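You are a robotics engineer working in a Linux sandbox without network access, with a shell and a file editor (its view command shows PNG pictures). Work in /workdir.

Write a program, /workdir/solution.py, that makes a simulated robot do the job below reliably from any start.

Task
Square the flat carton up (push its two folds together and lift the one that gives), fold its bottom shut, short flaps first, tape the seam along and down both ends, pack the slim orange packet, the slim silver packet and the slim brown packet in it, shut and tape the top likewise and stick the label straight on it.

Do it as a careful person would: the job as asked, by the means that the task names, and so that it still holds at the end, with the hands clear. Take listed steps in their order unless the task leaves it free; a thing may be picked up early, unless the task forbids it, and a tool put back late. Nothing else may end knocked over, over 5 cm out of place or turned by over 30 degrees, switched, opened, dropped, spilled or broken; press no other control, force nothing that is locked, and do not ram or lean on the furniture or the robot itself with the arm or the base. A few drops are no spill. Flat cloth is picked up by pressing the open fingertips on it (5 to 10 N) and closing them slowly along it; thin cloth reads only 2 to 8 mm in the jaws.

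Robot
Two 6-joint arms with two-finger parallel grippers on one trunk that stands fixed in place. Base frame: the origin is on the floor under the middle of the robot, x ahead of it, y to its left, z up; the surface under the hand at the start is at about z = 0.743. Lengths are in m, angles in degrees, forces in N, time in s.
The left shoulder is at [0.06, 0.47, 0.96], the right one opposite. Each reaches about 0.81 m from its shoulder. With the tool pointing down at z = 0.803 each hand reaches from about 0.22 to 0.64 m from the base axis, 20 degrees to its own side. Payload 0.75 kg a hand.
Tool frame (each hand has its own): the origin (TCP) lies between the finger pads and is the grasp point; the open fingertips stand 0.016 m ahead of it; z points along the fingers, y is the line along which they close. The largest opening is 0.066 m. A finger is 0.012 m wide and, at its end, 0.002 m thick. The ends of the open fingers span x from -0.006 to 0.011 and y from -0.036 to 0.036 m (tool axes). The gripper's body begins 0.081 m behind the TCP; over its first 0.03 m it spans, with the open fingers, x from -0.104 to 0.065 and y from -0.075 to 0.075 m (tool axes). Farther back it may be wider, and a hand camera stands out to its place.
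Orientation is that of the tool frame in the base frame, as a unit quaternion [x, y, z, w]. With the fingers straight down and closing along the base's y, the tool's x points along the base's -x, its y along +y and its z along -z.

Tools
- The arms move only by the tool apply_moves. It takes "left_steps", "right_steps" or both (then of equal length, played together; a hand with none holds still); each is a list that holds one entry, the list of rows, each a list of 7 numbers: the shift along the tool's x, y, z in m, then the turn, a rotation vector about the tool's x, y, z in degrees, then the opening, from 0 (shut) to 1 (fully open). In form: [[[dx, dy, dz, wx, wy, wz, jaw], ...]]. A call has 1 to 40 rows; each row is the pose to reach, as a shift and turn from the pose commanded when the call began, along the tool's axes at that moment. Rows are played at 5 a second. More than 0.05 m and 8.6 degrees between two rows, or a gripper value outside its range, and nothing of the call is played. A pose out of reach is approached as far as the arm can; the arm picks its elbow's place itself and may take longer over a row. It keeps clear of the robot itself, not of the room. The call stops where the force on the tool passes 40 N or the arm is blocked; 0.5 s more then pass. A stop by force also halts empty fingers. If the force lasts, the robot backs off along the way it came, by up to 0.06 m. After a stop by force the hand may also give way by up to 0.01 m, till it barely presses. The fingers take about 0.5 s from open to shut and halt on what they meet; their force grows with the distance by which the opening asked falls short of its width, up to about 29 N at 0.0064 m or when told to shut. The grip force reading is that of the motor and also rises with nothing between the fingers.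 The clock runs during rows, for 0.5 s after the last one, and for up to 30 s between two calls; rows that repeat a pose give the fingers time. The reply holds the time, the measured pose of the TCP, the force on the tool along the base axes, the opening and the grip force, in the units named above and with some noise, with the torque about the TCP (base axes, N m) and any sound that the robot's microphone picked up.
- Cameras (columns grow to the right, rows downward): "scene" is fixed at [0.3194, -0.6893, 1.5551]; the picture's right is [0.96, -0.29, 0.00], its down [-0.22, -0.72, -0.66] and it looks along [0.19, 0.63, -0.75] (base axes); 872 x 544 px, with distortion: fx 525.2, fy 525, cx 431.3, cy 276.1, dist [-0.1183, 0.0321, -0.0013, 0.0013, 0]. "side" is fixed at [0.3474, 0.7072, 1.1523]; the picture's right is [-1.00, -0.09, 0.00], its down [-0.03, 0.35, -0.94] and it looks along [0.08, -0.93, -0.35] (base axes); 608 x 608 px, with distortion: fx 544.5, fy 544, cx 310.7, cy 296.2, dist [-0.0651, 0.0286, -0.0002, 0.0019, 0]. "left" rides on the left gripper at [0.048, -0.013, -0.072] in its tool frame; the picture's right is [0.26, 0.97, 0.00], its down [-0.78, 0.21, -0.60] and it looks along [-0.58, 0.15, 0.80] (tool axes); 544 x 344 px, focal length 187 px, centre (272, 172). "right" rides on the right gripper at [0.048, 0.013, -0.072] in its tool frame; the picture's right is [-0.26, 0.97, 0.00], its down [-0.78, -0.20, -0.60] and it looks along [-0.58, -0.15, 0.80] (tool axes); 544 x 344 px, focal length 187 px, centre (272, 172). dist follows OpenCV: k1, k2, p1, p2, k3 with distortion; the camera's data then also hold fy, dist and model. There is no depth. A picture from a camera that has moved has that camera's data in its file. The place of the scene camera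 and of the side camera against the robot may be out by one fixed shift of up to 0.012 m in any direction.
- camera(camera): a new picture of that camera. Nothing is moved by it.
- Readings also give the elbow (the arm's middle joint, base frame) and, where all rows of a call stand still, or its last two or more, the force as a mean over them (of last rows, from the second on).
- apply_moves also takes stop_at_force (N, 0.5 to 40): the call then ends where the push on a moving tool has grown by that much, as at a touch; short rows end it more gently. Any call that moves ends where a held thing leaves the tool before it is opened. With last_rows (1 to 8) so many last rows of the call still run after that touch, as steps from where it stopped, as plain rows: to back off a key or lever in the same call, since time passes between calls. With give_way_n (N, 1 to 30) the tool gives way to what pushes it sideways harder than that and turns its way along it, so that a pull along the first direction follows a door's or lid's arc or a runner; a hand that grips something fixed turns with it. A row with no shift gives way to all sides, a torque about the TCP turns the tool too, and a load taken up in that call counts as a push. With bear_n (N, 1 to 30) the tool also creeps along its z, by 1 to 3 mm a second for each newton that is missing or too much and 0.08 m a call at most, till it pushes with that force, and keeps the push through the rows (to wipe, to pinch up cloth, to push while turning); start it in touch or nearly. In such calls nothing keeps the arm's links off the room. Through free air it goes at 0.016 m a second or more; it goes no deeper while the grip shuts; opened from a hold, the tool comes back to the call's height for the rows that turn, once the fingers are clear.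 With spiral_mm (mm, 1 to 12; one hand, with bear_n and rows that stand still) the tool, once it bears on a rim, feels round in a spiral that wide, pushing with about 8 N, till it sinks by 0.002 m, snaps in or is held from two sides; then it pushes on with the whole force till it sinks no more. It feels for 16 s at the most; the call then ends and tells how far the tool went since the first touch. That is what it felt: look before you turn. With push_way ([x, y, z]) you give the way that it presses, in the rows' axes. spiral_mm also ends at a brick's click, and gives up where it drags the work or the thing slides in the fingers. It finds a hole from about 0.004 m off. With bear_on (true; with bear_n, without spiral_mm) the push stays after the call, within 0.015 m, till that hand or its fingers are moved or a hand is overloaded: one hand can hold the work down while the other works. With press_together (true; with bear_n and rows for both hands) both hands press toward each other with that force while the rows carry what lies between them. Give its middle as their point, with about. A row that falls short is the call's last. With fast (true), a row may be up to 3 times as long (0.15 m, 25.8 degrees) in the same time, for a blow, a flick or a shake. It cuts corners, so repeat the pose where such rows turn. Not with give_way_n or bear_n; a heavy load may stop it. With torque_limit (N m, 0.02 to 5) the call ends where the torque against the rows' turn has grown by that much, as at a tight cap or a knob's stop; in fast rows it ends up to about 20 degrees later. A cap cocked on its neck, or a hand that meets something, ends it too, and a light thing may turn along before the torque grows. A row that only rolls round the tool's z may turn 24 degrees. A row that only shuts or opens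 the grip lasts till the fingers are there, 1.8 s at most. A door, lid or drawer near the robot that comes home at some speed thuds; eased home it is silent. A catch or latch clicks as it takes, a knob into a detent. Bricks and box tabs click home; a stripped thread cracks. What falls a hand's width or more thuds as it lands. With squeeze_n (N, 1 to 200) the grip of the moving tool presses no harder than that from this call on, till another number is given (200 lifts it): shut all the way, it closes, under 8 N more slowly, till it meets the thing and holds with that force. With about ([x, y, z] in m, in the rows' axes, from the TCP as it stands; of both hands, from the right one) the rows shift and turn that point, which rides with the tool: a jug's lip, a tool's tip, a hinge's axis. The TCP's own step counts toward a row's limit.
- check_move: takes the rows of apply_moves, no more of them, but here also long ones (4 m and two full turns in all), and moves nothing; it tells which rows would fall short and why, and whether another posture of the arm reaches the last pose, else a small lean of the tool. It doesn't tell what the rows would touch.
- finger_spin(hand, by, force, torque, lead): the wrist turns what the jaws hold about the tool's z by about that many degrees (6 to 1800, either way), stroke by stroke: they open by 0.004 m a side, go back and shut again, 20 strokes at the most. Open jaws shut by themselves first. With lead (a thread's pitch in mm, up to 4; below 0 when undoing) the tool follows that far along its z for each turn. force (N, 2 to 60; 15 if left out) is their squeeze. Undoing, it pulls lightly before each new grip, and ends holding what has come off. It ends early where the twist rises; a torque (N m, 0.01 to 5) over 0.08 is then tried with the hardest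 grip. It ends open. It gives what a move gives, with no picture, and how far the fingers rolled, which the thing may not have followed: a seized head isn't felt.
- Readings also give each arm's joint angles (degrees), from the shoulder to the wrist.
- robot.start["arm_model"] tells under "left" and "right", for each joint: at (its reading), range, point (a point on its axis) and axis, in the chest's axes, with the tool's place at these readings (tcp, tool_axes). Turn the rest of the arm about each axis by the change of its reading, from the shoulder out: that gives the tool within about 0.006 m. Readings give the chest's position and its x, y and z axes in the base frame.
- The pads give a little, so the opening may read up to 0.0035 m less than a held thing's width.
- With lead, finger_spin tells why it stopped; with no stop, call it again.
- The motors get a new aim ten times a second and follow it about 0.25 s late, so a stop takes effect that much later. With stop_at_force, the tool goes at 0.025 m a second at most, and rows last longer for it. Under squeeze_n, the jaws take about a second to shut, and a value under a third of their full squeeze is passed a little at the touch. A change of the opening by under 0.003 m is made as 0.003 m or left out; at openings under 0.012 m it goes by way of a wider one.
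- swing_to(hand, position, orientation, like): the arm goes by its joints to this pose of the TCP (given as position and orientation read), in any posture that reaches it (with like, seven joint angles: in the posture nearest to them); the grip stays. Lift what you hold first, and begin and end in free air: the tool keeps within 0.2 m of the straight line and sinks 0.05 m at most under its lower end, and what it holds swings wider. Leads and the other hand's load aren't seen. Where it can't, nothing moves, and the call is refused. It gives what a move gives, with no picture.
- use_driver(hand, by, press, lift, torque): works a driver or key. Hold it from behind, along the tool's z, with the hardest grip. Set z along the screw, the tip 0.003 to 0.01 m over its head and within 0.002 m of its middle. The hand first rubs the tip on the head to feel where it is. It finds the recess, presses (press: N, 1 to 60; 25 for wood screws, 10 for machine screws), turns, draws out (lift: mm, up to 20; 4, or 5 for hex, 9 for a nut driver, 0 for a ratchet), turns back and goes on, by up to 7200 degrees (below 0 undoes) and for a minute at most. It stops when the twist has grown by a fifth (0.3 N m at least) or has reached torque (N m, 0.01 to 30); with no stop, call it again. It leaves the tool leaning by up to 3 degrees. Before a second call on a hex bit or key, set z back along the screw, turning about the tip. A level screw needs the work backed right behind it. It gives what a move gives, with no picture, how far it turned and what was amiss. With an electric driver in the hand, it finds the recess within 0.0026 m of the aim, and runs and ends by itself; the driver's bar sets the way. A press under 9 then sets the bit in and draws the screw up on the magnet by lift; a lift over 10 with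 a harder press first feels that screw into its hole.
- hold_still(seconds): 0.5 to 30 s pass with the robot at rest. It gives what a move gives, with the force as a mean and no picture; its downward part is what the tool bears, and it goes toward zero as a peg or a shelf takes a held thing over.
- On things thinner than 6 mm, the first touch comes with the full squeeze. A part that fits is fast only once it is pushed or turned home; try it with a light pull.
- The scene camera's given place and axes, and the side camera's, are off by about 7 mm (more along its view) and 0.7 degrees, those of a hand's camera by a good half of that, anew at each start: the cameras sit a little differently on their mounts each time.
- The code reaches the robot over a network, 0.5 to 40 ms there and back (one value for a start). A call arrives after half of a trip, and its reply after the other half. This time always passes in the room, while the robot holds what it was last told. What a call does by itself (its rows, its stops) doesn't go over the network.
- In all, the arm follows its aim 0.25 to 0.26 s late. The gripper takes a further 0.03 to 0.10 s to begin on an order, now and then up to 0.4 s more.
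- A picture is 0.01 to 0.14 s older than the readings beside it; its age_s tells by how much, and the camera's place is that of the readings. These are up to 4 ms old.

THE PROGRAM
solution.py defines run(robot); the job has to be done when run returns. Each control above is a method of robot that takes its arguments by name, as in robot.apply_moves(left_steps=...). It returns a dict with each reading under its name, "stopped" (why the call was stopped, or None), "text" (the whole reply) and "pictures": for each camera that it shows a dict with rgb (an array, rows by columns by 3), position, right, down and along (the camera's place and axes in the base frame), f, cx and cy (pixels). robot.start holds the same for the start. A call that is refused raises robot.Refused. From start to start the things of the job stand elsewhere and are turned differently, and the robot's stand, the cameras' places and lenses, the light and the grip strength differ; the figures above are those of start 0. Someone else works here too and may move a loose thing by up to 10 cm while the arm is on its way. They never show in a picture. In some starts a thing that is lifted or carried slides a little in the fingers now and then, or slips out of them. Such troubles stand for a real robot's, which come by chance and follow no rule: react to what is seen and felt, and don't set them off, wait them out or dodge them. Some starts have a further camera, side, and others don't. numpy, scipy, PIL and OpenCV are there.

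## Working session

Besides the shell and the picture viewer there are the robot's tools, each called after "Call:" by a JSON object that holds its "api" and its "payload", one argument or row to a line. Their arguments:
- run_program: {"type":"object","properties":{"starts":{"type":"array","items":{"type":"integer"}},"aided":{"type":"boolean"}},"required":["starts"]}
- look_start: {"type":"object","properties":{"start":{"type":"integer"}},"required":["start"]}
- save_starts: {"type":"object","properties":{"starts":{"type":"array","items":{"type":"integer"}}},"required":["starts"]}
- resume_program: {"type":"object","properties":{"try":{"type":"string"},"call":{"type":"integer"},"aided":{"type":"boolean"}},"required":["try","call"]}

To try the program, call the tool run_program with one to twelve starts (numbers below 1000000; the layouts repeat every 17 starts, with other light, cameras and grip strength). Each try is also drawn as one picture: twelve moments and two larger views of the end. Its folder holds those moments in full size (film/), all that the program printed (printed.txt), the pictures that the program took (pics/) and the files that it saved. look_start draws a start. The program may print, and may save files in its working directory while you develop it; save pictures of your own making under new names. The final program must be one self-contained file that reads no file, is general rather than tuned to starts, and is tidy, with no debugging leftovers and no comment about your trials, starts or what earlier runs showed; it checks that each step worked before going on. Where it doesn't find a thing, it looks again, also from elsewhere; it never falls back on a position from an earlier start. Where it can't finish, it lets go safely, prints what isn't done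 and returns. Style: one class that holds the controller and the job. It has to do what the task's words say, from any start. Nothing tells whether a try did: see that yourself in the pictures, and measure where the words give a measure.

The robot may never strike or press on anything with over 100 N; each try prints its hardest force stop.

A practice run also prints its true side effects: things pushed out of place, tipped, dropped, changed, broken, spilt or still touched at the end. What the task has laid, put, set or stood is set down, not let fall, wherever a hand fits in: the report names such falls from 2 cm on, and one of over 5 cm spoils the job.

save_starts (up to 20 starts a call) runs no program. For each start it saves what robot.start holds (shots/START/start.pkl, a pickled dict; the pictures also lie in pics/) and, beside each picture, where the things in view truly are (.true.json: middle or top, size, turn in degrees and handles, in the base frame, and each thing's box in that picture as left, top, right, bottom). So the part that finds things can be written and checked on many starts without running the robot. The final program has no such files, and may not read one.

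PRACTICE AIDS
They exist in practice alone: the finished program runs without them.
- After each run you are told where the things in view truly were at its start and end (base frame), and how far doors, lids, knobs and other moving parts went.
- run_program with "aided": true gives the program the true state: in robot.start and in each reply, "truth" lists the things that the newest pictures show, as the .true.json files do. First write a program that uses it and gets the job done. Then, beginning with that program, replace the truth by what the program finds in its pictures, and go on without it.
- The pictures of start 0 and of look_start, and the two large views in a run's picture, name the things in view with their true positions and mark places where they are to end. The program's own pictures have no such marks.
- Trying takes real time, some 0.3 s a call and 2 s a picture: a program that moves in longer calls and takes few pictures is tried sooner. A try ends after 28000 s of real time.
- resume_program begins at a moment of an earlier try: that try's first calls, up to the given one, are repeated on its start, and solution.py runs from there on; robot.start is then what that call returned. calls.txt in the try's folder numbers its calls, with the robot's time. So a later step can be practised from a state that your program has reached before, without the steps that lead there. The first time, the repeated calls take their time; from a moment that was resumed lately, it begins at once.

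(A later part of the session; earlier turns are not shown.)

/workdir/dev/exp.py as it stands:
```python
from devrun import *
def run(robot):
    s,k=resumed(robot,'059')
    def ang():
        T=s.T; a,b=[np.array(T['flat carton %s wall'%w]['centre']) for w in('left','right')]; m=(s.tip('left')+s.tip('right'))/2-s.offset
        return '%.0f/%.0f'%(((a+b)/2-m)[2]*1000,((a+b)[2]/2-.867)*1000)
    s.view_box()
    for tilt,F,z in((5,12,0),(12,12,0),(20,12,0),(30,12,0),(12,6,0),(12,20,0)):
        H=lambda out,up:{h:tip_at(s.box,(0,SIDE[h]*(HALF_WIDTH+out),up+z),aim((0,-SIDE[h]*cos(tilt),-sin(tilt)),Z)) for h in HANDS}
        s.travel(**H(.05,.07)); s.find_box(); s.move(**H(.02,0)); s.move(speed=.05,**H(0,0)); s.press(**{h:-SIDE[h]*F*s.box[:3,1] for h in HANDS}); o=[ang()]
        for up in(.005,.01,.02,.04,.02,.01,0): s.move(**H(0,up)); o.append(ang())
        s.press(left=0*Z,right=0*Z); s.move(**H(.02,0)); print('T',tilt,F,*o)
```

```bash
cd /workdir/dev; wc -l sol.py; cat /workdir/solution.py; cat full.py; sed -n 1,140p sol.py
```

```text
1407 sol.py
import sys, traceback
def run(robot):
    sys.path.insert(0,'/workdir/dev')
    src=open('/workdir/dev/exp.py').read()
    open('exp_used.py','w').write(src)
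    g={}
    out=sys.stdout; sys.stdout=open('out.txt','w',buffering=1)
    try:
        exec(compile(src,'exp.py','exec'),g)
        g['run'](robot)
    except Exception:
        print('EXC',[f'{f.name}:{f.lineno}' for f in traceback.extract_tb(sys.exc_info()[2])][2:],traceback.format_exc().splitlines()[-1][:200]); print(traceback.format_exc()[-80:],file=out)
    sys.stdout=out
from devrun import *
def run(robot): Dev(robot).go()
"""Set up a flat carton, tape its bottom, pack it, tape its top and label it.

Lengths are in m, angles in degrees, forces in N; poses are 4 x 4 matrices in the base frame.
"""
import copy
import itertools

import cv2
import numpy as np
from scipy.optimize import least_squares
from scipy.spatial.transform import Rotation

HANDS = ("left", "right")
SIDE = {"left": 1, "right": -1}
X, Y, Z = np.eye(3)

# The arms: link lengths, joint limits, and how their soft joints yield.
UPPER_ARM, FOREARM, HAND_LENGTH, ELBOW_CROOK = 0.3059, 0.300, 0.1998, 11.23
JOINT_MIN = np.array([-174, -103, 24, -174, 4, -174])
JOINT_MAX = np.array([174, 69.5, 177, 174, 125, 174])
JOINT_SPARE = np.array([3, 3, 8, 20, 11, 10])
JOINT_SENSE = {"left": np.array([-1, 1, 1, -1, 1, -1]), "right": np.ones(6)}
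SHOULDER = {hand: np.array([0.06, 0.47 * SIDE[hand], 0.96]) for hand in HANDS}
FRICTION_LAG = np.array([0.2, 0.68, 0.47, 0.24, 0.18, 0.35])
YIELD_PER_NM = np.array([0.68, 0.28, 0.38, 0.72, 0.15, 4.5])
SAG_PER_LEVER = np.array([[0, 0, 0, 0], [3.3, 1.7, 1.0, 0.2], [0, 1.7, 0.7, 0],
                          [0, 0, 2.5, 1.3], [0, 0, 1.6, 0.6], [0, 0, 0, -0.8]])
FINGERTIP = np.array([0.003, 0, 0.016])
OPENING = 0.066
HAND_BODY = np.array([*itertools.product((-0.03, 0.03), (-0.075, -0.03, 0.03, 0.075), (-0.081, -0.11)),
                      *itertools.product((-0.11, -0.07, 0.066), (-0.021, 0.021), (-0.09, -0.125)),
                      *itertools.product((-0.035, 0.035), (-0.035, 0.035), (-0.16, -0.23)),
                      *((0, side * y, z) for side in (-1, 1) for y, z in ((0.055, -0.02), (0.073, -0.05)))])

# The carton, from its middle: outer half length and width, flap hinge, shut face, end of the open flaps.
HALF_LENGTH, HALF_WIDTH, HINGE, TAPED, RIM = 0.123, 0.088, 0.051, 0.053, 0.136
BOARD_TINT = np.array([0.23, 0.33])
GLARE = {"orange": 0.4, "brown": 0.2, "silver": 0.8, "white": 1, "pale": 0.5}
ON_THE_LEVEL = (30, 30, 0, 0, 0, 10)
LEANS = (10, 15, 5, 20, 0, -10, -20, 25, 30, 35, 40, 45)
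FLAP_GRIPS = tuple(itertools.product((15, 0, 30, -15, -30), (0, 180), (0, -0.05)))
SIDE_GRIPS = tuple(itertools.product((20, 30, 40), (0, 25, -25)))
TWISTS = (-4, 0, 4, -8, 8, -12, 12)
PACKET_GRIPS = tuple(itertools.product((0, 0.015, 0.03), (0, 180, 170, 190), (20, 24, 28)))
NEARBY = np.arange(-0.13, 0.131, 0.01)


# ---------------------------------------------------------------- geometry

def sin(angle):
    return np.sin(np.radians(angle))


def cos(angle):
    return np.cos(np.radians(angle))


def unit(vectors):
    vectors = np.asarray(vectors, float)
    return vectors / (np.linalg.norm(vectors, axis=-1, keepdims=True) + 1e-12)


def pose(position=(0, 0, 0), axes=np.eye(3)):
    result = np.eye(4)
    result[:3, :3], result[:3, 3] = axes[:3, :3], position
    return result


def shift(x=0.0, y=0.0, z=0.0):
    return pose((x, y, z))


def turn(axis, angle=1.0):
    return pose(axes=cv2.Rodrigues(np.radians(angle) * np.asarray(axis, float))[0])


def nudge(six):
    """A small displacement given as a shift in mm and a rotation vector in degrees."""
    return pose(six[:3] / 1000, turn(six[3:]))


def inverse(frame):
    return pose(-frame[:3, :3].T @ frame[:3, 3], frame[:3, :3].T)


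def at(frame, points):
    return np.asarray(points, float) @ frame[:3, :3].T + frame[:3, 3]


def aim(z_way, x_way):
    """The orientation with its z along z_way and its x as near to x_way as can be."""
    z_way = unit(z_way)
    y_way = unit(np.cross(z_way, x_way))
    return pose(axes=np.stack([np.cross(y_way, z_way), y_way, z_way], axis=1))


def heading(frame):
    return np.degrees(np.arctan2(frame[1, 0], frame[0, 0]))


def rotation_vector(frame):
    return Rotation.from_matrix(frame[:3, :3]).as_rotvec(degrees=True)


def gap(first, second):
    """Distance and angle between two poses."""
    step = inverse(first) @ second
    return np.linalg.norm(step[:3, 3]), np.linalg.norm(rotation_vector(step))


def blend(first, second, share):
    axes = first @ turn(rotation_vector(inverse(first) @ second), share)
    return pose(first[:3, 3] * (1 - share) + second[:3, 3] * share, axes)


def block(xs, ys, zs):
    return np.array(list(itertools.product(xs, ys, zs)), float)


def tip_at(frame, point, axes, finger=0):
    """The tool pose that puts the fingertips (or one open finger, +1 or -1) at a frame's point."""
    return frame @ pose(point, axes) @ pose(-FINGERTIP - finger * OPENING / 2 * Y)


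# ---------------------------------------------------------------- kinematics

def arm_chain(hand, joints):
    """Tool pose, and a point and the axis of each joint."""
    q = joints * JOINT_SENSE[hand]
    waist = turn(Z, q[0])
    elbow = SHOULDER[hand] + UPPER_ARM * (waist @ turn(Y, q[1] + ELBOW_CROOK))[:3, 2]
    forearm = waist @ turn(Y, q[1] + q[2]) @ turn(Z, q[3])
    wrist = elbow + FOREARM * forearm[:3, 2]
    tool = pose(wrist, forearm @ turn(Y, q[4]) @ turn(Z, q[5])) @ shift(z=HAND_LENGTH)
    points = np.array([SHOULDER[hand]] * 2 + [elbow] + [wrist] * 3)
    axes = np.array([Z, waist[:3, 1], waist[:3, 1], forearm[:3, 2], forearm[:3, 1], tool[:3, 2]])
    return tool, points, axes * JOINT_SENSE[hand][:, None]


def tool_pose(hand, joints):
```

```bash
cd /workdir/dev; sed -n 140,620p sol.py
```

```text
def tool_pose(hand, joints):
    return arm_chain(hand, joints)[0]


def arm_joints(hand, tool):
    """Joint angles for a tool pose, limits aside; None beyond the arm's length."""
    wrist = tool[:3, 3] - HAND_LENGTH * tool[:3, 2] - SHOULDER[hand]
    span = np.linalg.norm(wrist)
    if not 0.05 < span < UPPER_ARM + FOREARM - 0.002:
        return None
    inner = np.degrees(np.arccos((UPPER_ARM**2 + FOREARM**2 - span**2) / (2 * UPPER_ARM * FOREARM)))
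    rise = np.degrees(np.arccos((UPPER_ARM**2 + span**2 - FOREARM**2) / (2 * UPPER_ARM * span)))
    waist = np.degrees(np.arctan2(wrist[1], wrist[0]))
    shoulder = np.degrees(np.arccos(wrist[2] / span)) - rise - ELBOW_CROOK
    elbow = 180 - inner + ELBOW_CROOK
    rest = inverse(turn(Z, waist) @ turn(Y, shoulder + elbow)) @ tool
    hand_angles = np.degrees([np.arctan2(rest[1, 2], rest[0, 2]), np.arccos(np.clip(rest[2, 2], -1, 1)),
                              np.arctan2(rest[2, 1], -rest[2, 0])])
    return np.array([waist, shoulder, elbow, *hand_angles]) * JOINT_SENSE[hand]


def arm_balls(hand, joints, opening):
    """Balls (x, y, z, radius) that enclose an arm."""
    tool, points, _ = arm_chain(hand, joints)
    rods = [(points[0] - 0.12 * Z, 0.09, points[0], 0.07), (points[0], 0.07, points[2], 0.08),
            (points[2], 0.06, points[3], 0.05), (points[3], 0.06, at(tool, -0.11 * Z), 0.05),
            (at(tool, (0, -0.06, -0.095)), 0.035, at(tool, (0, 0.06, -0.095)), 0.035),
            (at(tool, (-0.085, 0, -0.115)), 0.045, at(tool, (0.05, 0, -0.105)), 0.03)]
    rods += [(at(tool, FINGERTIP + side * opening / 2 * Y), 0.012,
              at(tool, (0, side * (opening / 2 + 0.025), -0.06)), 0.038) for side in (-1, 1)]
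    return np.vstack([np.linspace([*a, r_a], [*b, r_b], 10) for a, r_a, b, r_b in rods])


# ---------------------------------------------------------------- pictures

def project(view, eye, points):
    """Pixel places of points; those behind the camera land far outside the picture."""
    local = at(inverse(eye), points)
    depth = np.maximum(local[..., 2], 1e-3)
    x, y = local[..., 0] / depth, local[..., 1] / depth
    k1, k2, p1, p2, k3 = view["dist"]
    r2 = np.minimum(x * x + y * y, 2.0)
    gain = 1 + r2 * (k1 + r2 * (k2 + r2 * k3))
    bent = [x * gain + 2 * p1 * x * y + p2 * (r2 + 2 * x * x), y * gain + 2 * p2 * x * y + p1 * (r2 + 2 * y * y)]
    return np.stack(bent, axis=-1) * view["focus"] + view["centre"] + 1e5 * (local[..., 2:] < 1e-3)


def sample(image, pixels):
    """Bilinear values at a two-dimensional array of pixel places; 0 outside."""
    return cv2.remap(image, np.clip(pixels - 0.5, -9, 9999).astype(np.float32), None, cv2.INTER_LINEAR)


def outline(corners, eye, spacing=0.008):
    """Points along the silhouette of a convex body seen from eye, with their edges' and outward ways."""
    rays = corners - eye
    toward = np.clip(eye, corners.min(axis=0), corners.max(axis=0)) - eye + 1e-6
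    flat = rays @ aim(toward, (0.3, 0.5, 0.8))[:3, :3]
    ring = corners[cv2.convexHull((flat[:, :2] / flat[:, 2:]).astype(np.float32), returnPoints=False)[:, 0]]
    points, along = [], []
    for start, end in zip(ring, np.roll(ring, 1, axis=0)):
        count = max(1, int(np.linalg.norm(end - start) / spacing))
        points += [start + (end - start) * (k + 0.5) / count for k in range(count)]
        along += [unit(end - start)] * count
    points, along = np.array(points), np.array(along)
    out = unit(np.cross(along, points - eye))
    return points, along, out * np.sign(np.sum(out * (points - corners.mean(axis=0)), axis=1))[:, None]


def colour_map(view, colour):
    """+1 where a picture shows that colour, -1 where it shows another, 0 where the robot hides it."""
    if colour not in view:
        red, yellow, light = view["tint"][..., 0], view["tint"][..., 1], view["rgb"][..., 0]
        foil, warmth = (red > 0.33 + yellow / 5) & (yellow > 0.35 * red), red + yellow - view["table tint"]
        tests = {
            "board": lambda: (yellow > 0.22) & (red > 0.12) & (red < np.minimum(yellow + 0.03, 0.35 + yellow / 4)),
            "tape": lambda: (yellow > 0.56) & (red > 0.3) & (red < 0.58),
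            "red": lambda: (red > 0.5) & (yellow < 0.3 * red),
            "orange": lambda: foil & (yellow > np.minimum(red + 0.1, 0.8)),
            "brown": lambda: foil & (yellow < np.minimum(red + 0.1, 0.8)),
            "silver": lambda: (warmth > 0.035) & (warmth < 0.2) & (light > 60) & ~view["robot"],
            "white": lambda: (warmth > 0.035) & (warmth < 0.25) & (light > 130),
            "pale": lambda: (warmth < 0.42) & ~view["robot"],
        }
        glare = (light > min(232, 1.22 * view["table light"])) & ((warmth < 0.2) | (light > 232))
        view[colour] = np.select([tests[colour](), glare, view["robot"]], np.float32([1, GLARE.get(colour, -1), 0]),
                                 np.float32(-1))
    return view[colour]


def likeness(view, eye, shape, frame, shifts, margin):
    """For each shift of a frame: how well, up to 1, a shape's colours end at its silhouette."""
    scores = []
    for corners, colour in shape:
        points, _, out = outline(corners, at(inverse(frame), eye[:3, 3]), 0.006 + margin)
        inside, outside = (sample(colour_map(view, colour), project(view, eye, shifts[:, None] + ring))
                           for ring in at(frame, [points - margin * out, points + margin * out]))
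        scores.append(inside - np.maximum(outside, 0))
    return np.maximum(np.hstack(scores).mean(axis=1), -0.4)


def edge_matches(view, eye, shape, frame, reach):
    """Pair silhouette points of a shape with the colour edges found within reach of them.

    Gives the points in the shape's frame, the edges' pixels, and their outward normals.
    """
    found = []
    for corners, colour in shape:
        points, along, out = outline(corners, at(inverse(frame), eye[:3, 3]))
        pixels, ahead, beside = (project(view, eye, at(frame, points + 0.001 * way)) for way in (0, along, out))
        normals = unit((ahead - pixels)[:, ::-1] * (1, -1))
        scale = np.sum((beside - pixels) * normals, axis=1) * 1000
        normals *= np.sign(scale)[:, None]
        limit = np.clip(reach * np.abs(scale), 2.5, 50)[:, None]
        steps = np.arange(-np.ceil(limit.max()) - 4, np.ceil(limit.max()) + 4.1, 0.5)
        probes = pixels[:, None] + steps[:, None] * normals[:, None]
        member, rgb = sample(colour_map(view, colour), probes), sample(view["rgb"], probes)
        contrast = np.linalg.norm(rgb[:, 6:-10] - rgb[:, 10:-6], axis=2)
        border = (member[:, 4:-12] > 0) & (member[:, 13:-3] < -0.5) & (member[:, 16:] < -0.5)
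        steps = steps[8:-8]
        score = contrast * border * (np.abs(steps) < limit) * (1 - 0.4 * np.abs(steps) / limit)
        best = np.clip(score.argmax(axis=1), 1, len(steps) - 2)
        rows = np.arange(len(best))
        before, peak, after = (contrast[rows, best + k] for k in (-1, 0, 1))
        offset = steps[best] + 0.25 * np.clip((after - before) / np.maximum(2 * peak - before - after, 1e-3), -1, 1)
        good = score[rows, best] > 8
        found.append((points[good], (pixels + offset[:, None] * normals)[good], normals[good]))
    return [np.vstack(column) for column in zip(*found)]


def misfit(view, eye, frame, matches):
    points, pixels, normals = matches
    return np.sum((project(view, eye, at(frame, points)) - pixels) * normals, axis=1)


# ---------------------------------------------------------------- shapes: lists of (convex body, colour)

TABLE_TOP = block(np.arange(0.34, 0.7, 0.02), np.arange(-0.2, 0.3, 0.02), (0.74,))

# The flat carton's frame lies under the middle of its lowest long wall, x toward the fold that gives.
FLAT_SHEET = [(block((-0.118, 0.288), (-RIM, RIM), (0.01,)), "board")]
FLAT_FLAPS = [(np.array([(x, side * y, z) for x, z in ends for y in (0.06, rim)]), "board") for side in (-1, 1)
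              for ends, rim in ((((-0.117, 0.0065), (0.04, 0.0114)), 0.1333),
                                (((0.06, 0.0125), (0.287, 0.0125)), 0.1363))]


def lying_tube(skew):
    """The carton on its side, its end walls at this angle to the table."""
    lean, height = 0.173 * cos(skew), 0.003 + 0.173 * sin(skew)
    ends = np.array([-HALF_LENGTH, HALF_LENGTH])
    return [(np.vstack([block(ends, (-RIM, RIM), (0,)), block(ends + lean, (-RIM, RIM), (height,))]), "board")]


def standing_box(below, flaps_up):
    """The carton on end, with all four upper flaps standing, only the two long ones, or none."""
    ends = (-HALF_LENGTH, HALF_LENGTH)
    shape = [(block(ends, (-HALF_WIDTH, HALF_WIDTH), (-below, RIM if flaps_up == 4 else HINGE)), "board")]
    if flaps_up == 2:
        shape += [(block(ends, (side * HALF_WIDTH,), (HINGE, RIM)), "board") for side in (-1, 1)]
    return shape


def disc(x, y, radius, zs):
    return np.array([(x + radius * cos(angle), y + radius * sin(angle), z) for angle in range(0, 360, 10) for z in zs])


# The tape gun's frame lies where the fingers take its handle, x toward its nose, z up while it lies on the table.
GUN = [(block((-0.094, 0.035), (-0.0095, 0.0095), (-0.009, 0.021)), "red"),
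       (disc(0.094, 0.027, 0.054, (-0.018, 0.03)), "tape"), (disc(0.094, 0.027, 0.038, (0.031,)), "red")]
GUN_HEIGHT, GUN_SAG = 0.023, 50
ROLLER = np.array([0.1995, -0.0325, 0.006])

# A packet's frame lies under its middle, the label's in its middle with the free end toward -x.
PACKET = np.vstack([block((-0.063, 0.063), (-0.025, 0.025), (0.0115,)),
                    block((-0.054, 0.054), (-0.021, 0.021), (0.002, 0.021))])
LABEL = block((-0.057, 0.057), (-0.038, 0.038), (0,))
LABEL_HEIGHT = 0.075
LABEL_PLACE = shift(0, -0.04, TAPED)


class CartonPacker:
    """The controller for the two soft arms and the cameras, and the job that they do."""

    def __init__(self, robot):
        self.robot = robot
        self.reading = robot.start
        self.fixed_cameras = [name for name in robot.start["pictures"] if name not in HANDS]
        self.zero_error = {hand: np.zeros(6) for hand in HANDS}
        self.mount_error = {name: np.zeros(6) for name in (*HANDS, *self.fixed_cameras)}
        self.cast = {name: np.array([-0.03, 0.01]) for name in self.mount_error}
        self.jaw = {hand: 1.0 for hand in HANDS}
        self.ordered, self.target, self.trend, self.trim, self.push, self.pushing = {}, {}, {}, {}, {}, {}
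        self.take_over()
        self.obstacles = {"stand": (shift(z=0.415), np.array([0.18, 0.65, 0.415]))}
        self.room = None        # while a step is rehearsed: the least room that each arm has had
        self.tries = 0          # how often the present step has failed
        self.way_back = {}      # for a hand that has lifted something: the poses by which it is set down again
        self.table = None       # height of the table
        self.flat = None        # frame of the carton while it lies
        self.skew = 2.0         # angle of its walls while it lies
        self.box = None         # frame of the carton's middle once it stands, x along the seam
        self.flaps_up = 4       # how many of its upper flaps stand
        self.spot = None        # where both hands can work on the box
        self.clearing = None    # where there is room to turn it over
        self.gun = None         # where the tape gun lies
        self.hold = None        # the right tool in the gun's frame, while it holds the gun
        self.packet = None      # where the packet lies that is being packed
        self.label = None       # where the label lies on its feeder

    # ------------------------------------------------------------ moving

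    def call(self, control, **arguments):
        reply = self.reading if self.room else getattr(self.robot, control)(**arguments)
        if "left_position" in reply:
            self.reading = reply
        return reply

    def joints(self, hand):
        return np.delete(self.reading[hand + "_joint angles"], 2)

    def width(self, hand):
        return self.reading[hand + "_gripper_width"]

    def tool(self, hand):
        """Where a tool truly is."""
        return self.goal(hand) if self.room else tool_pose(hand, self.joints(hand) + self.zero_error[hand])

    def tip(self, hand, finger=0):
        return at(self.tool(hand), FINGERTIP + finger * OPENING / 2 * Y)

    def goal(self, hand):
        return tool_pose(hand, self.target[hand])

    def lag(self):
        """How far the two hands together are held back from their goals."""
        return sum(gap(self.tool(hand), self.goal(hand))[0] for hand in HANDS)

    def take_over(self):
        """Go on from where the arms stand, as at the start and after a stop."""
        for hand in HANDS:
            self.ordered[hand] = pose(self.reading[hand + "_position"],
                                      Rotation.from_quat(self.reading[hand + "_orientation"]).as_matrix())
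            self.target[hand] = self.joints(hand) + self.zero_error[hand]
            self.trend[hand], self.trim[hand] = np.zeros(6), np.zeros(6)
            self.push[hand], self.pushing[hand] = np.zeros(3), np.zeros(3)

    def anchor(self):
        """Tell the robot the hands' poses outright, so that the rows count from poses that are known."""
        for hand in HANDS:
            tool = self.order(hand, self.target[hand])
            self.call("swing_to", hand=hand, position=tool[:3, 3].tolist(), like=self.reading[hand + "_joint angles"],
                      orientation=Rotation.from_matrix(tool[:3, :3]).as_quat().tolist())
            self.ordered[hand] = tool

    def room_at(self, hand, joints):
        """How far an arm is from its limits and from obstacles: ample from 1 on, none under 0."""
        read, body = joints - self.zero_error[hand], at(tool_pose(hand, joints), HAND_BODY)
        return min(*(np.minimum(read - JOINT_MIN, JOINT_MAX - read) / JOINT_SPARE),
                   *((np.abs(at(inverse(frame), body)) - half).max(axis=1).min() / 0.015
                     for frame, half in self.obstacles.values()))

    def solve(self, hand, tool):
        joints = arm_joints(hand, tool)
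        if self.room and joints is None:
            self.room[hand] = -99
            return self.target[hand]
        self.require(joints is not None and self.room_at(hand, joints) > -0.3, f"the {hand} hand can't get there")
        return joints

    def require(self, condition, trouble):
        if not (condition or self.room):
            raise RuntimeError(trouble)

    def rehearse(self, step, options, *arguments):
        """Go through a step in thought with each option; gives the best for each hand, and the room they leave."""
        rooms = {hand: [] for hand in HANDS}
        for option in options:
            twin = copy.copy(self)
            vars(twin).update({name: copy.copy(value) for name, value in vars(self).items() if name != "robot"})
            twin.room = dict.fromkeys(HANDS, 1.0)
            step.__func__(twin, *arguments, dict.fromkeys(HANDS, option))
            for hand in HANDS:
                rooms[hand].append(round(twin.room[hand], 1))
            if all(max(room) >= 1 for room in rooms.values()):
                break
        return {hand: options[np.argmax(rooms[hand])] for hand in HANDS}, min(map(max, rooms.values()))

    def perform(self, step, options, *arguments):
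        choice, room = self.rehearse(step, options, *arguments)
        self.require(room > -0.25, "the work is out of reach")
        step(*arguments, choice)

    def order(self, hand, joints):
        """The pose to command so that an arm comes to these joints despite sag, friction and its push."""
        self.trend[hand] = np.clip(self.trend[hand] + (joints - self.target[hand]) / 0.15, -1, 1)
        self.target[hand] = joints
        missing = self.push[hand] - self.pushing[hand]
        self.pushing[hand] = self.pushing[hand] + unit(missing) * min(2.5, np.linalg.norm(missing))
        tool, points, axes = arm_chain(hand, joints)
        levers = [points[2] - points[1], points[3] - points[2], 0.2 * tool[:3, 2], -0.1 * tool[:3, 0]]
        sag = np.sum(SAG_PER_LEVER * (axes @ np.cross(levers, -Z).T), axis=1)
        give = YIELD_PER_NM * (np.cross(axes, tool[:3, 3] - points) @ self.pushing[hand])
        lead = FRICTION_LAG * self.trend[hand] + self.trim[hand] + give - sag
        return tool_pose(hand, np.clip(joints - self.zero_error[hand] + lead, JOINT_MIN, JOINT_MAX))

    def play(self, paths, **options):
        """Run equally long lists of joint angles, one row for each."""
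        if self.room:
            for hand, path in paths.items():
                stride = np.abs(np.diff([self.target[hand], *path], axis=0)).max()
                self.room[hand] = min(self.room[hand], (45 - stride) / 25, *(self.room_at(hand, q) for q in path))
                self.target[hand] = path[-1]
            return
        rows = [{hand: self.ordered[hand] for hand in paths}]
        for joints in zip(*paths.values()):
            last, new = rows[-1], {hand: self.order(hand, q) for hand, q in zip(paths, joints)}
            parts = int(np.max([np.divide(gap(last[hand], new[hand]), (0.048, 8.4)) for hand in paths])) + 1
            rows += [{hand: blend(last[hand], new[hand], (k + 1) / parts) for hand in paths} for k in range(parts)]
        for first in range(1, len(rows), 40):
            batch, steps = rows[first:first + 40], {}
            for hand in paths:
                relative = [inverse(self.ordered[hand]) @ row[hand] for row in batch]
                steps[hand + "_steps"] = [[np.r_[step[:3, 3], rotation_vector(step), self.jaw[hand]].tolist()
                                           for step in relative]]
            reply = self.call("apply_moves", **steps, **options)
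            if reply["stopped"]:
                self.take_over()
                if "left the tool" in reply["stopped"]:
                    self.jaw["right" if "right hand" in reply["stopped"] else "left"] = 1.0
                raise RuntimeError(reply["stopped"])
            self.ordered.update(batch[-1])
            self.require("out of reach" not in reply["text"], "a pose was out of reach")

    def move(self, speed=0.1, about=np.zeros(3), **tools):
        """Take the hands together along straight lines through a pose, or equally many poses, each."""
        ways = {hand: [self.goal(hand), *np.reshape(poses, (-1, 4, 4))] @ pose(about) for hand, poses in tools.items()}
        paths = {hand: [] for hand in tools}
        for k in range(1, len(next(iter(ways.values())))):
            rows = int(np.max([np.divide(gap(way[k - 1], way[k]), (0.2 * speed, 6)) for way in ways.values()])) + 1
            for hand, way in ways.items():
                paths[hand] += [self.solve(hand, blend(way[k - 1], way[k], (row + 1) / rows) @ pose(-about))
                                for row in range(rows)]
        self.play(paths)

    def travel(self, speed=0.2, **tools):
        """Move through free air: the tool point goes straight while the wrist joints turn evenly."""
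        ends = {hand: self.solve(hand, tool) for hand, tool in tools.items()}
        rows = 1 + int(max(max(gap(self.goal(hand), tools[hand])[0] / (0.2 * speed),
                               np.abs(ends[hand] - self.target[hand]).max() / 6.5) for hand in tools))
        paths = {}
        for hand in tools:
            self.trim[hand] = np.zeros(6)
            paths[hand] = np.linspace(self.target[hand], ends[hand], rows + 1)[1:]
            places = np.linspace(self.goal(hand)[:3, 3], tools[hand][:3, 3], rows + 1)[1:]
            for joints, place in zip(paths[hand], places):
                for _ in range(4):
                    tool, points, axes = arm_chain(hand, joints)
                    slope = np.cross(axes[:3], tool[:3, 3] - points[:3])
                    joints[:3] += np.degrees(np.linalg.solve(slope @ slope.T + 1e-3 * np.eye(3),
                                                             slope @ (place - tool[:3, 3])))
        self.play(paths)

    def press(self, **forces):
        """Let the hands push with these forces where they stand."""
        self.push.update(forces)
        rows = 1 + int(max(np.linalg.norm(force - self.pushing[hand]) for hand, force in forces.items()) / 2.5)
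        self.play({hand: [self.target[hand]] * rows for hand in forces})

    def settle(self, *hands):
        """Trim away what the readings show to be left between free hands and their goals."""
        for _ in range(3):
            off = [hand for hand in hands if gap(self.tool(hand), self.goal(hand))[0] > 0.0012]
            for hand in off:
                error = self.target[hand] - self.joints(hand) - self.zero_error[hand]
                self.trim[hand] = self.trim[hand] + np.clip(np.where(np.abs(error) > 0.06, 0.8 * error, 0), -1, 1)
                self.trend[hand] = np.where(np.abs(error) > 0.1, np.sign(error), self.trend[hand])
            if off:
                self.play({hand: [self.target[hand]] for hand in off})

    def grip(self, hand, opening, squeeze=200):
        self.jaw[hand] = opening / OPENING
        self.play({hand: [self.target[hand]] * 2}, squeeze_n=squeeze)

    def wait(self, seconds):
        self.call("hold_still", seconds=seconds)

    def rise(self, height, hands=HANDS):
        """Stop pushing and take the hands up to a height over the table, drawing them in if need be."""
        tools = {}
        for hand in hands:
            self.push[hand] = np.zeros(3)
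            raised = shift(z=max(0.0, self.table + height - self.goal(hand)[2, 3])) @ self.goal(hand)
            inward = unit((SHOULDER[hand] - raised[:3, 3]) * (1, 1, 0))
            options = [pose(inward * draw) @ raised for draw in (0, 0.03, 0.06, 0.1)]
            options += [pose(option[:3, 3], aim(-Z - 0.4 * inward, inward)) for option in options]
            joints = [arm_joints(hand, tool) for tool in options]
            tools[hand] = options[np.argmax([-99 if q is None else min(self.room_at(hand, q), 0.5) for q in joints])]
        self.travel(speed=0.15, **tools)

    def stand_by(self, point, height, hands=HANDS):
        """Put the open hands to both sides of a point, at a height over the table, looking at it."""
        tools = {}
        for hand in hands:
            self.jaw[hand] = 1.0
            place = np.array([0.36, np.clip(point[1], -0.12, 0.1) + 0.26 * SIDE[hand], self.table + height])
            tools[hand] = pose(place, aim(point - place, -Z) @ turn(Y, 10))
        self.travel(**tools)

    def set_down(self, hand):
        """Put what a hand has lifted back where it was taken from."""
        aloft, grasp = self.way_back[hand]
        self.travel(**{hand: shift(z=0.03) @ aloft})
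        self.travel(speed=0.08, **{hand: grasp})
        self.press(**{hand: 0 * Z})
        self.grip(hand, min(self.width(hand) + 0.03, OPENING))
        del self.way_back[hand]
        self.move(**{hand: shift(z=0.15) @ grasp})

    def recover(self):
        """After a mishap: let go, draw back, and put back what the hands carry."""
        self.obstacles.pop("box", None)
        laden = [hand for hand in self.way_back if self.jaw[hand] == 0 and self.width(hand) > 0.012]
        if "right" not in laden:
            self.grip("right", max(self.width("right"), 0.015))
        self.rise(0.27)
        self.stand_by(np.array([0.42, 0, self.table]), 0.33, [hand for hand in HANDS if hand not in laden])
        self.anchor()
        for hand in laden:
            self.set_down(hand)

    # ------------------------------------------------------------ seeing

    def look(self, *names):
        return [self.digest(name, self.call("camera", camera=name)["pictures"][name]) for name in names]

    def look_from(self, hand, place, point):
        """Take a hand to a place, in the posture that suits it best, for a picture of a point."""
        def ease(tool):
            joints = arm_joints(hand, tool)
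            return -99 if joints is None else (min(self.room_at(hand, joints), 1)
                                               - np.abs(joints - self.target[hand]).max() / 400)

        self.jaw[hand] = 1.0
        self.travel(**{hand: max((pose(place, aim(point - place, (1, 2, 0)) @ turn(Z, roll) @ turn(Y, 5))
                                  for roll in range(0, 360, 20)), key=ease)})
        self.wait(0.5)
        return self.look(hand)

    def eye(self, view):
        """The true pose of the camera that took a picture."""
        name, stated = view["name"], view["stated"]
        if name in HANDS:
            stated = tool_pose(name, view["joints"] + self.zero_error[name]) @ view["on_tool"]
        return stated @ nudge(self.mount_error[name])

    def digest(self, name, picture):
        """Turn a picture into a view: lens, place, smoothed colours, tints, and where the robot is in it."""
        rgb = cv2.GaussianBlur(picture["rgb"].astype(np.float32), (0, 0), 0.7)
        axes = Rotation.from_matrix(np.stack([picture[key] for key in ("right", "down", "along")], axis=1))
        view = {"name": name, "rgb": rgb, "stated": pose(picture["position"], axes.as_matrix()),
                "focus": np.array([picture["f"], picture.get("fy", picture["f"])]),
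                "centre": np.array([picture["cx"], picture["cy"]]),
                "dist": np.array(picture.get("dist", np.zeros(5)), float),
                "tint": -np.diff(np.log(rgb + 8), axis=2) - self.cast[name]}
        if name in HANDS:
            view["joints"] = self.joints(name)
            view["on_tool"] = inverse(tool_pose(name, view["joints"])) @ view["stated"]
        rows, columns = rgb.shape[:2]
        grid = (np.mgrid[2:columns:4, 2:rows:4].T - view["centre"]) / view["focus"]
        straight = cv2.undistortPoints(grid.reshape(-1, 1, 2), np.eye(3), view["dist"]).reshape(grid.shape)
        rays = unit(np.dstack([straight, np.ones(grid.shape[:2])]))
        balls = np.vstack([arm_balls(hand, self.joints(hand) + self.zero_error[hand], self.width(hand))
                           for hand in HANDS])
        centres = at(inverse(self.eye(view)), balls[:, :3])
        covered = (rays @ centres.T > np.sqrt(np.abs(np.sum(centres**2, axis=1) - balls[:, 3]**2))).any(axis=2)
        grey = (np.abs(view["tint"]).max(axis=2) < 0.2) & (rgb[..., 1] < 115)
        view["robot"] = grey & (cv2.resize(covered.astype(np.uint8), (columns, rows)) > 0)
        ground = project(view, self.eye(view), TABLE_TOP[None])
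        tints, lights = sample(view["tint"], ground).sum(axis=2), sample(rgb, ground)[..., 0]
        bare = (np.abs(tints) < 0.06) & (lights > 90)
        view["table tint"], view["table light"] = np.median([0, *tints[bare]]), np.median([150, *lights[bare]])
        return view
```

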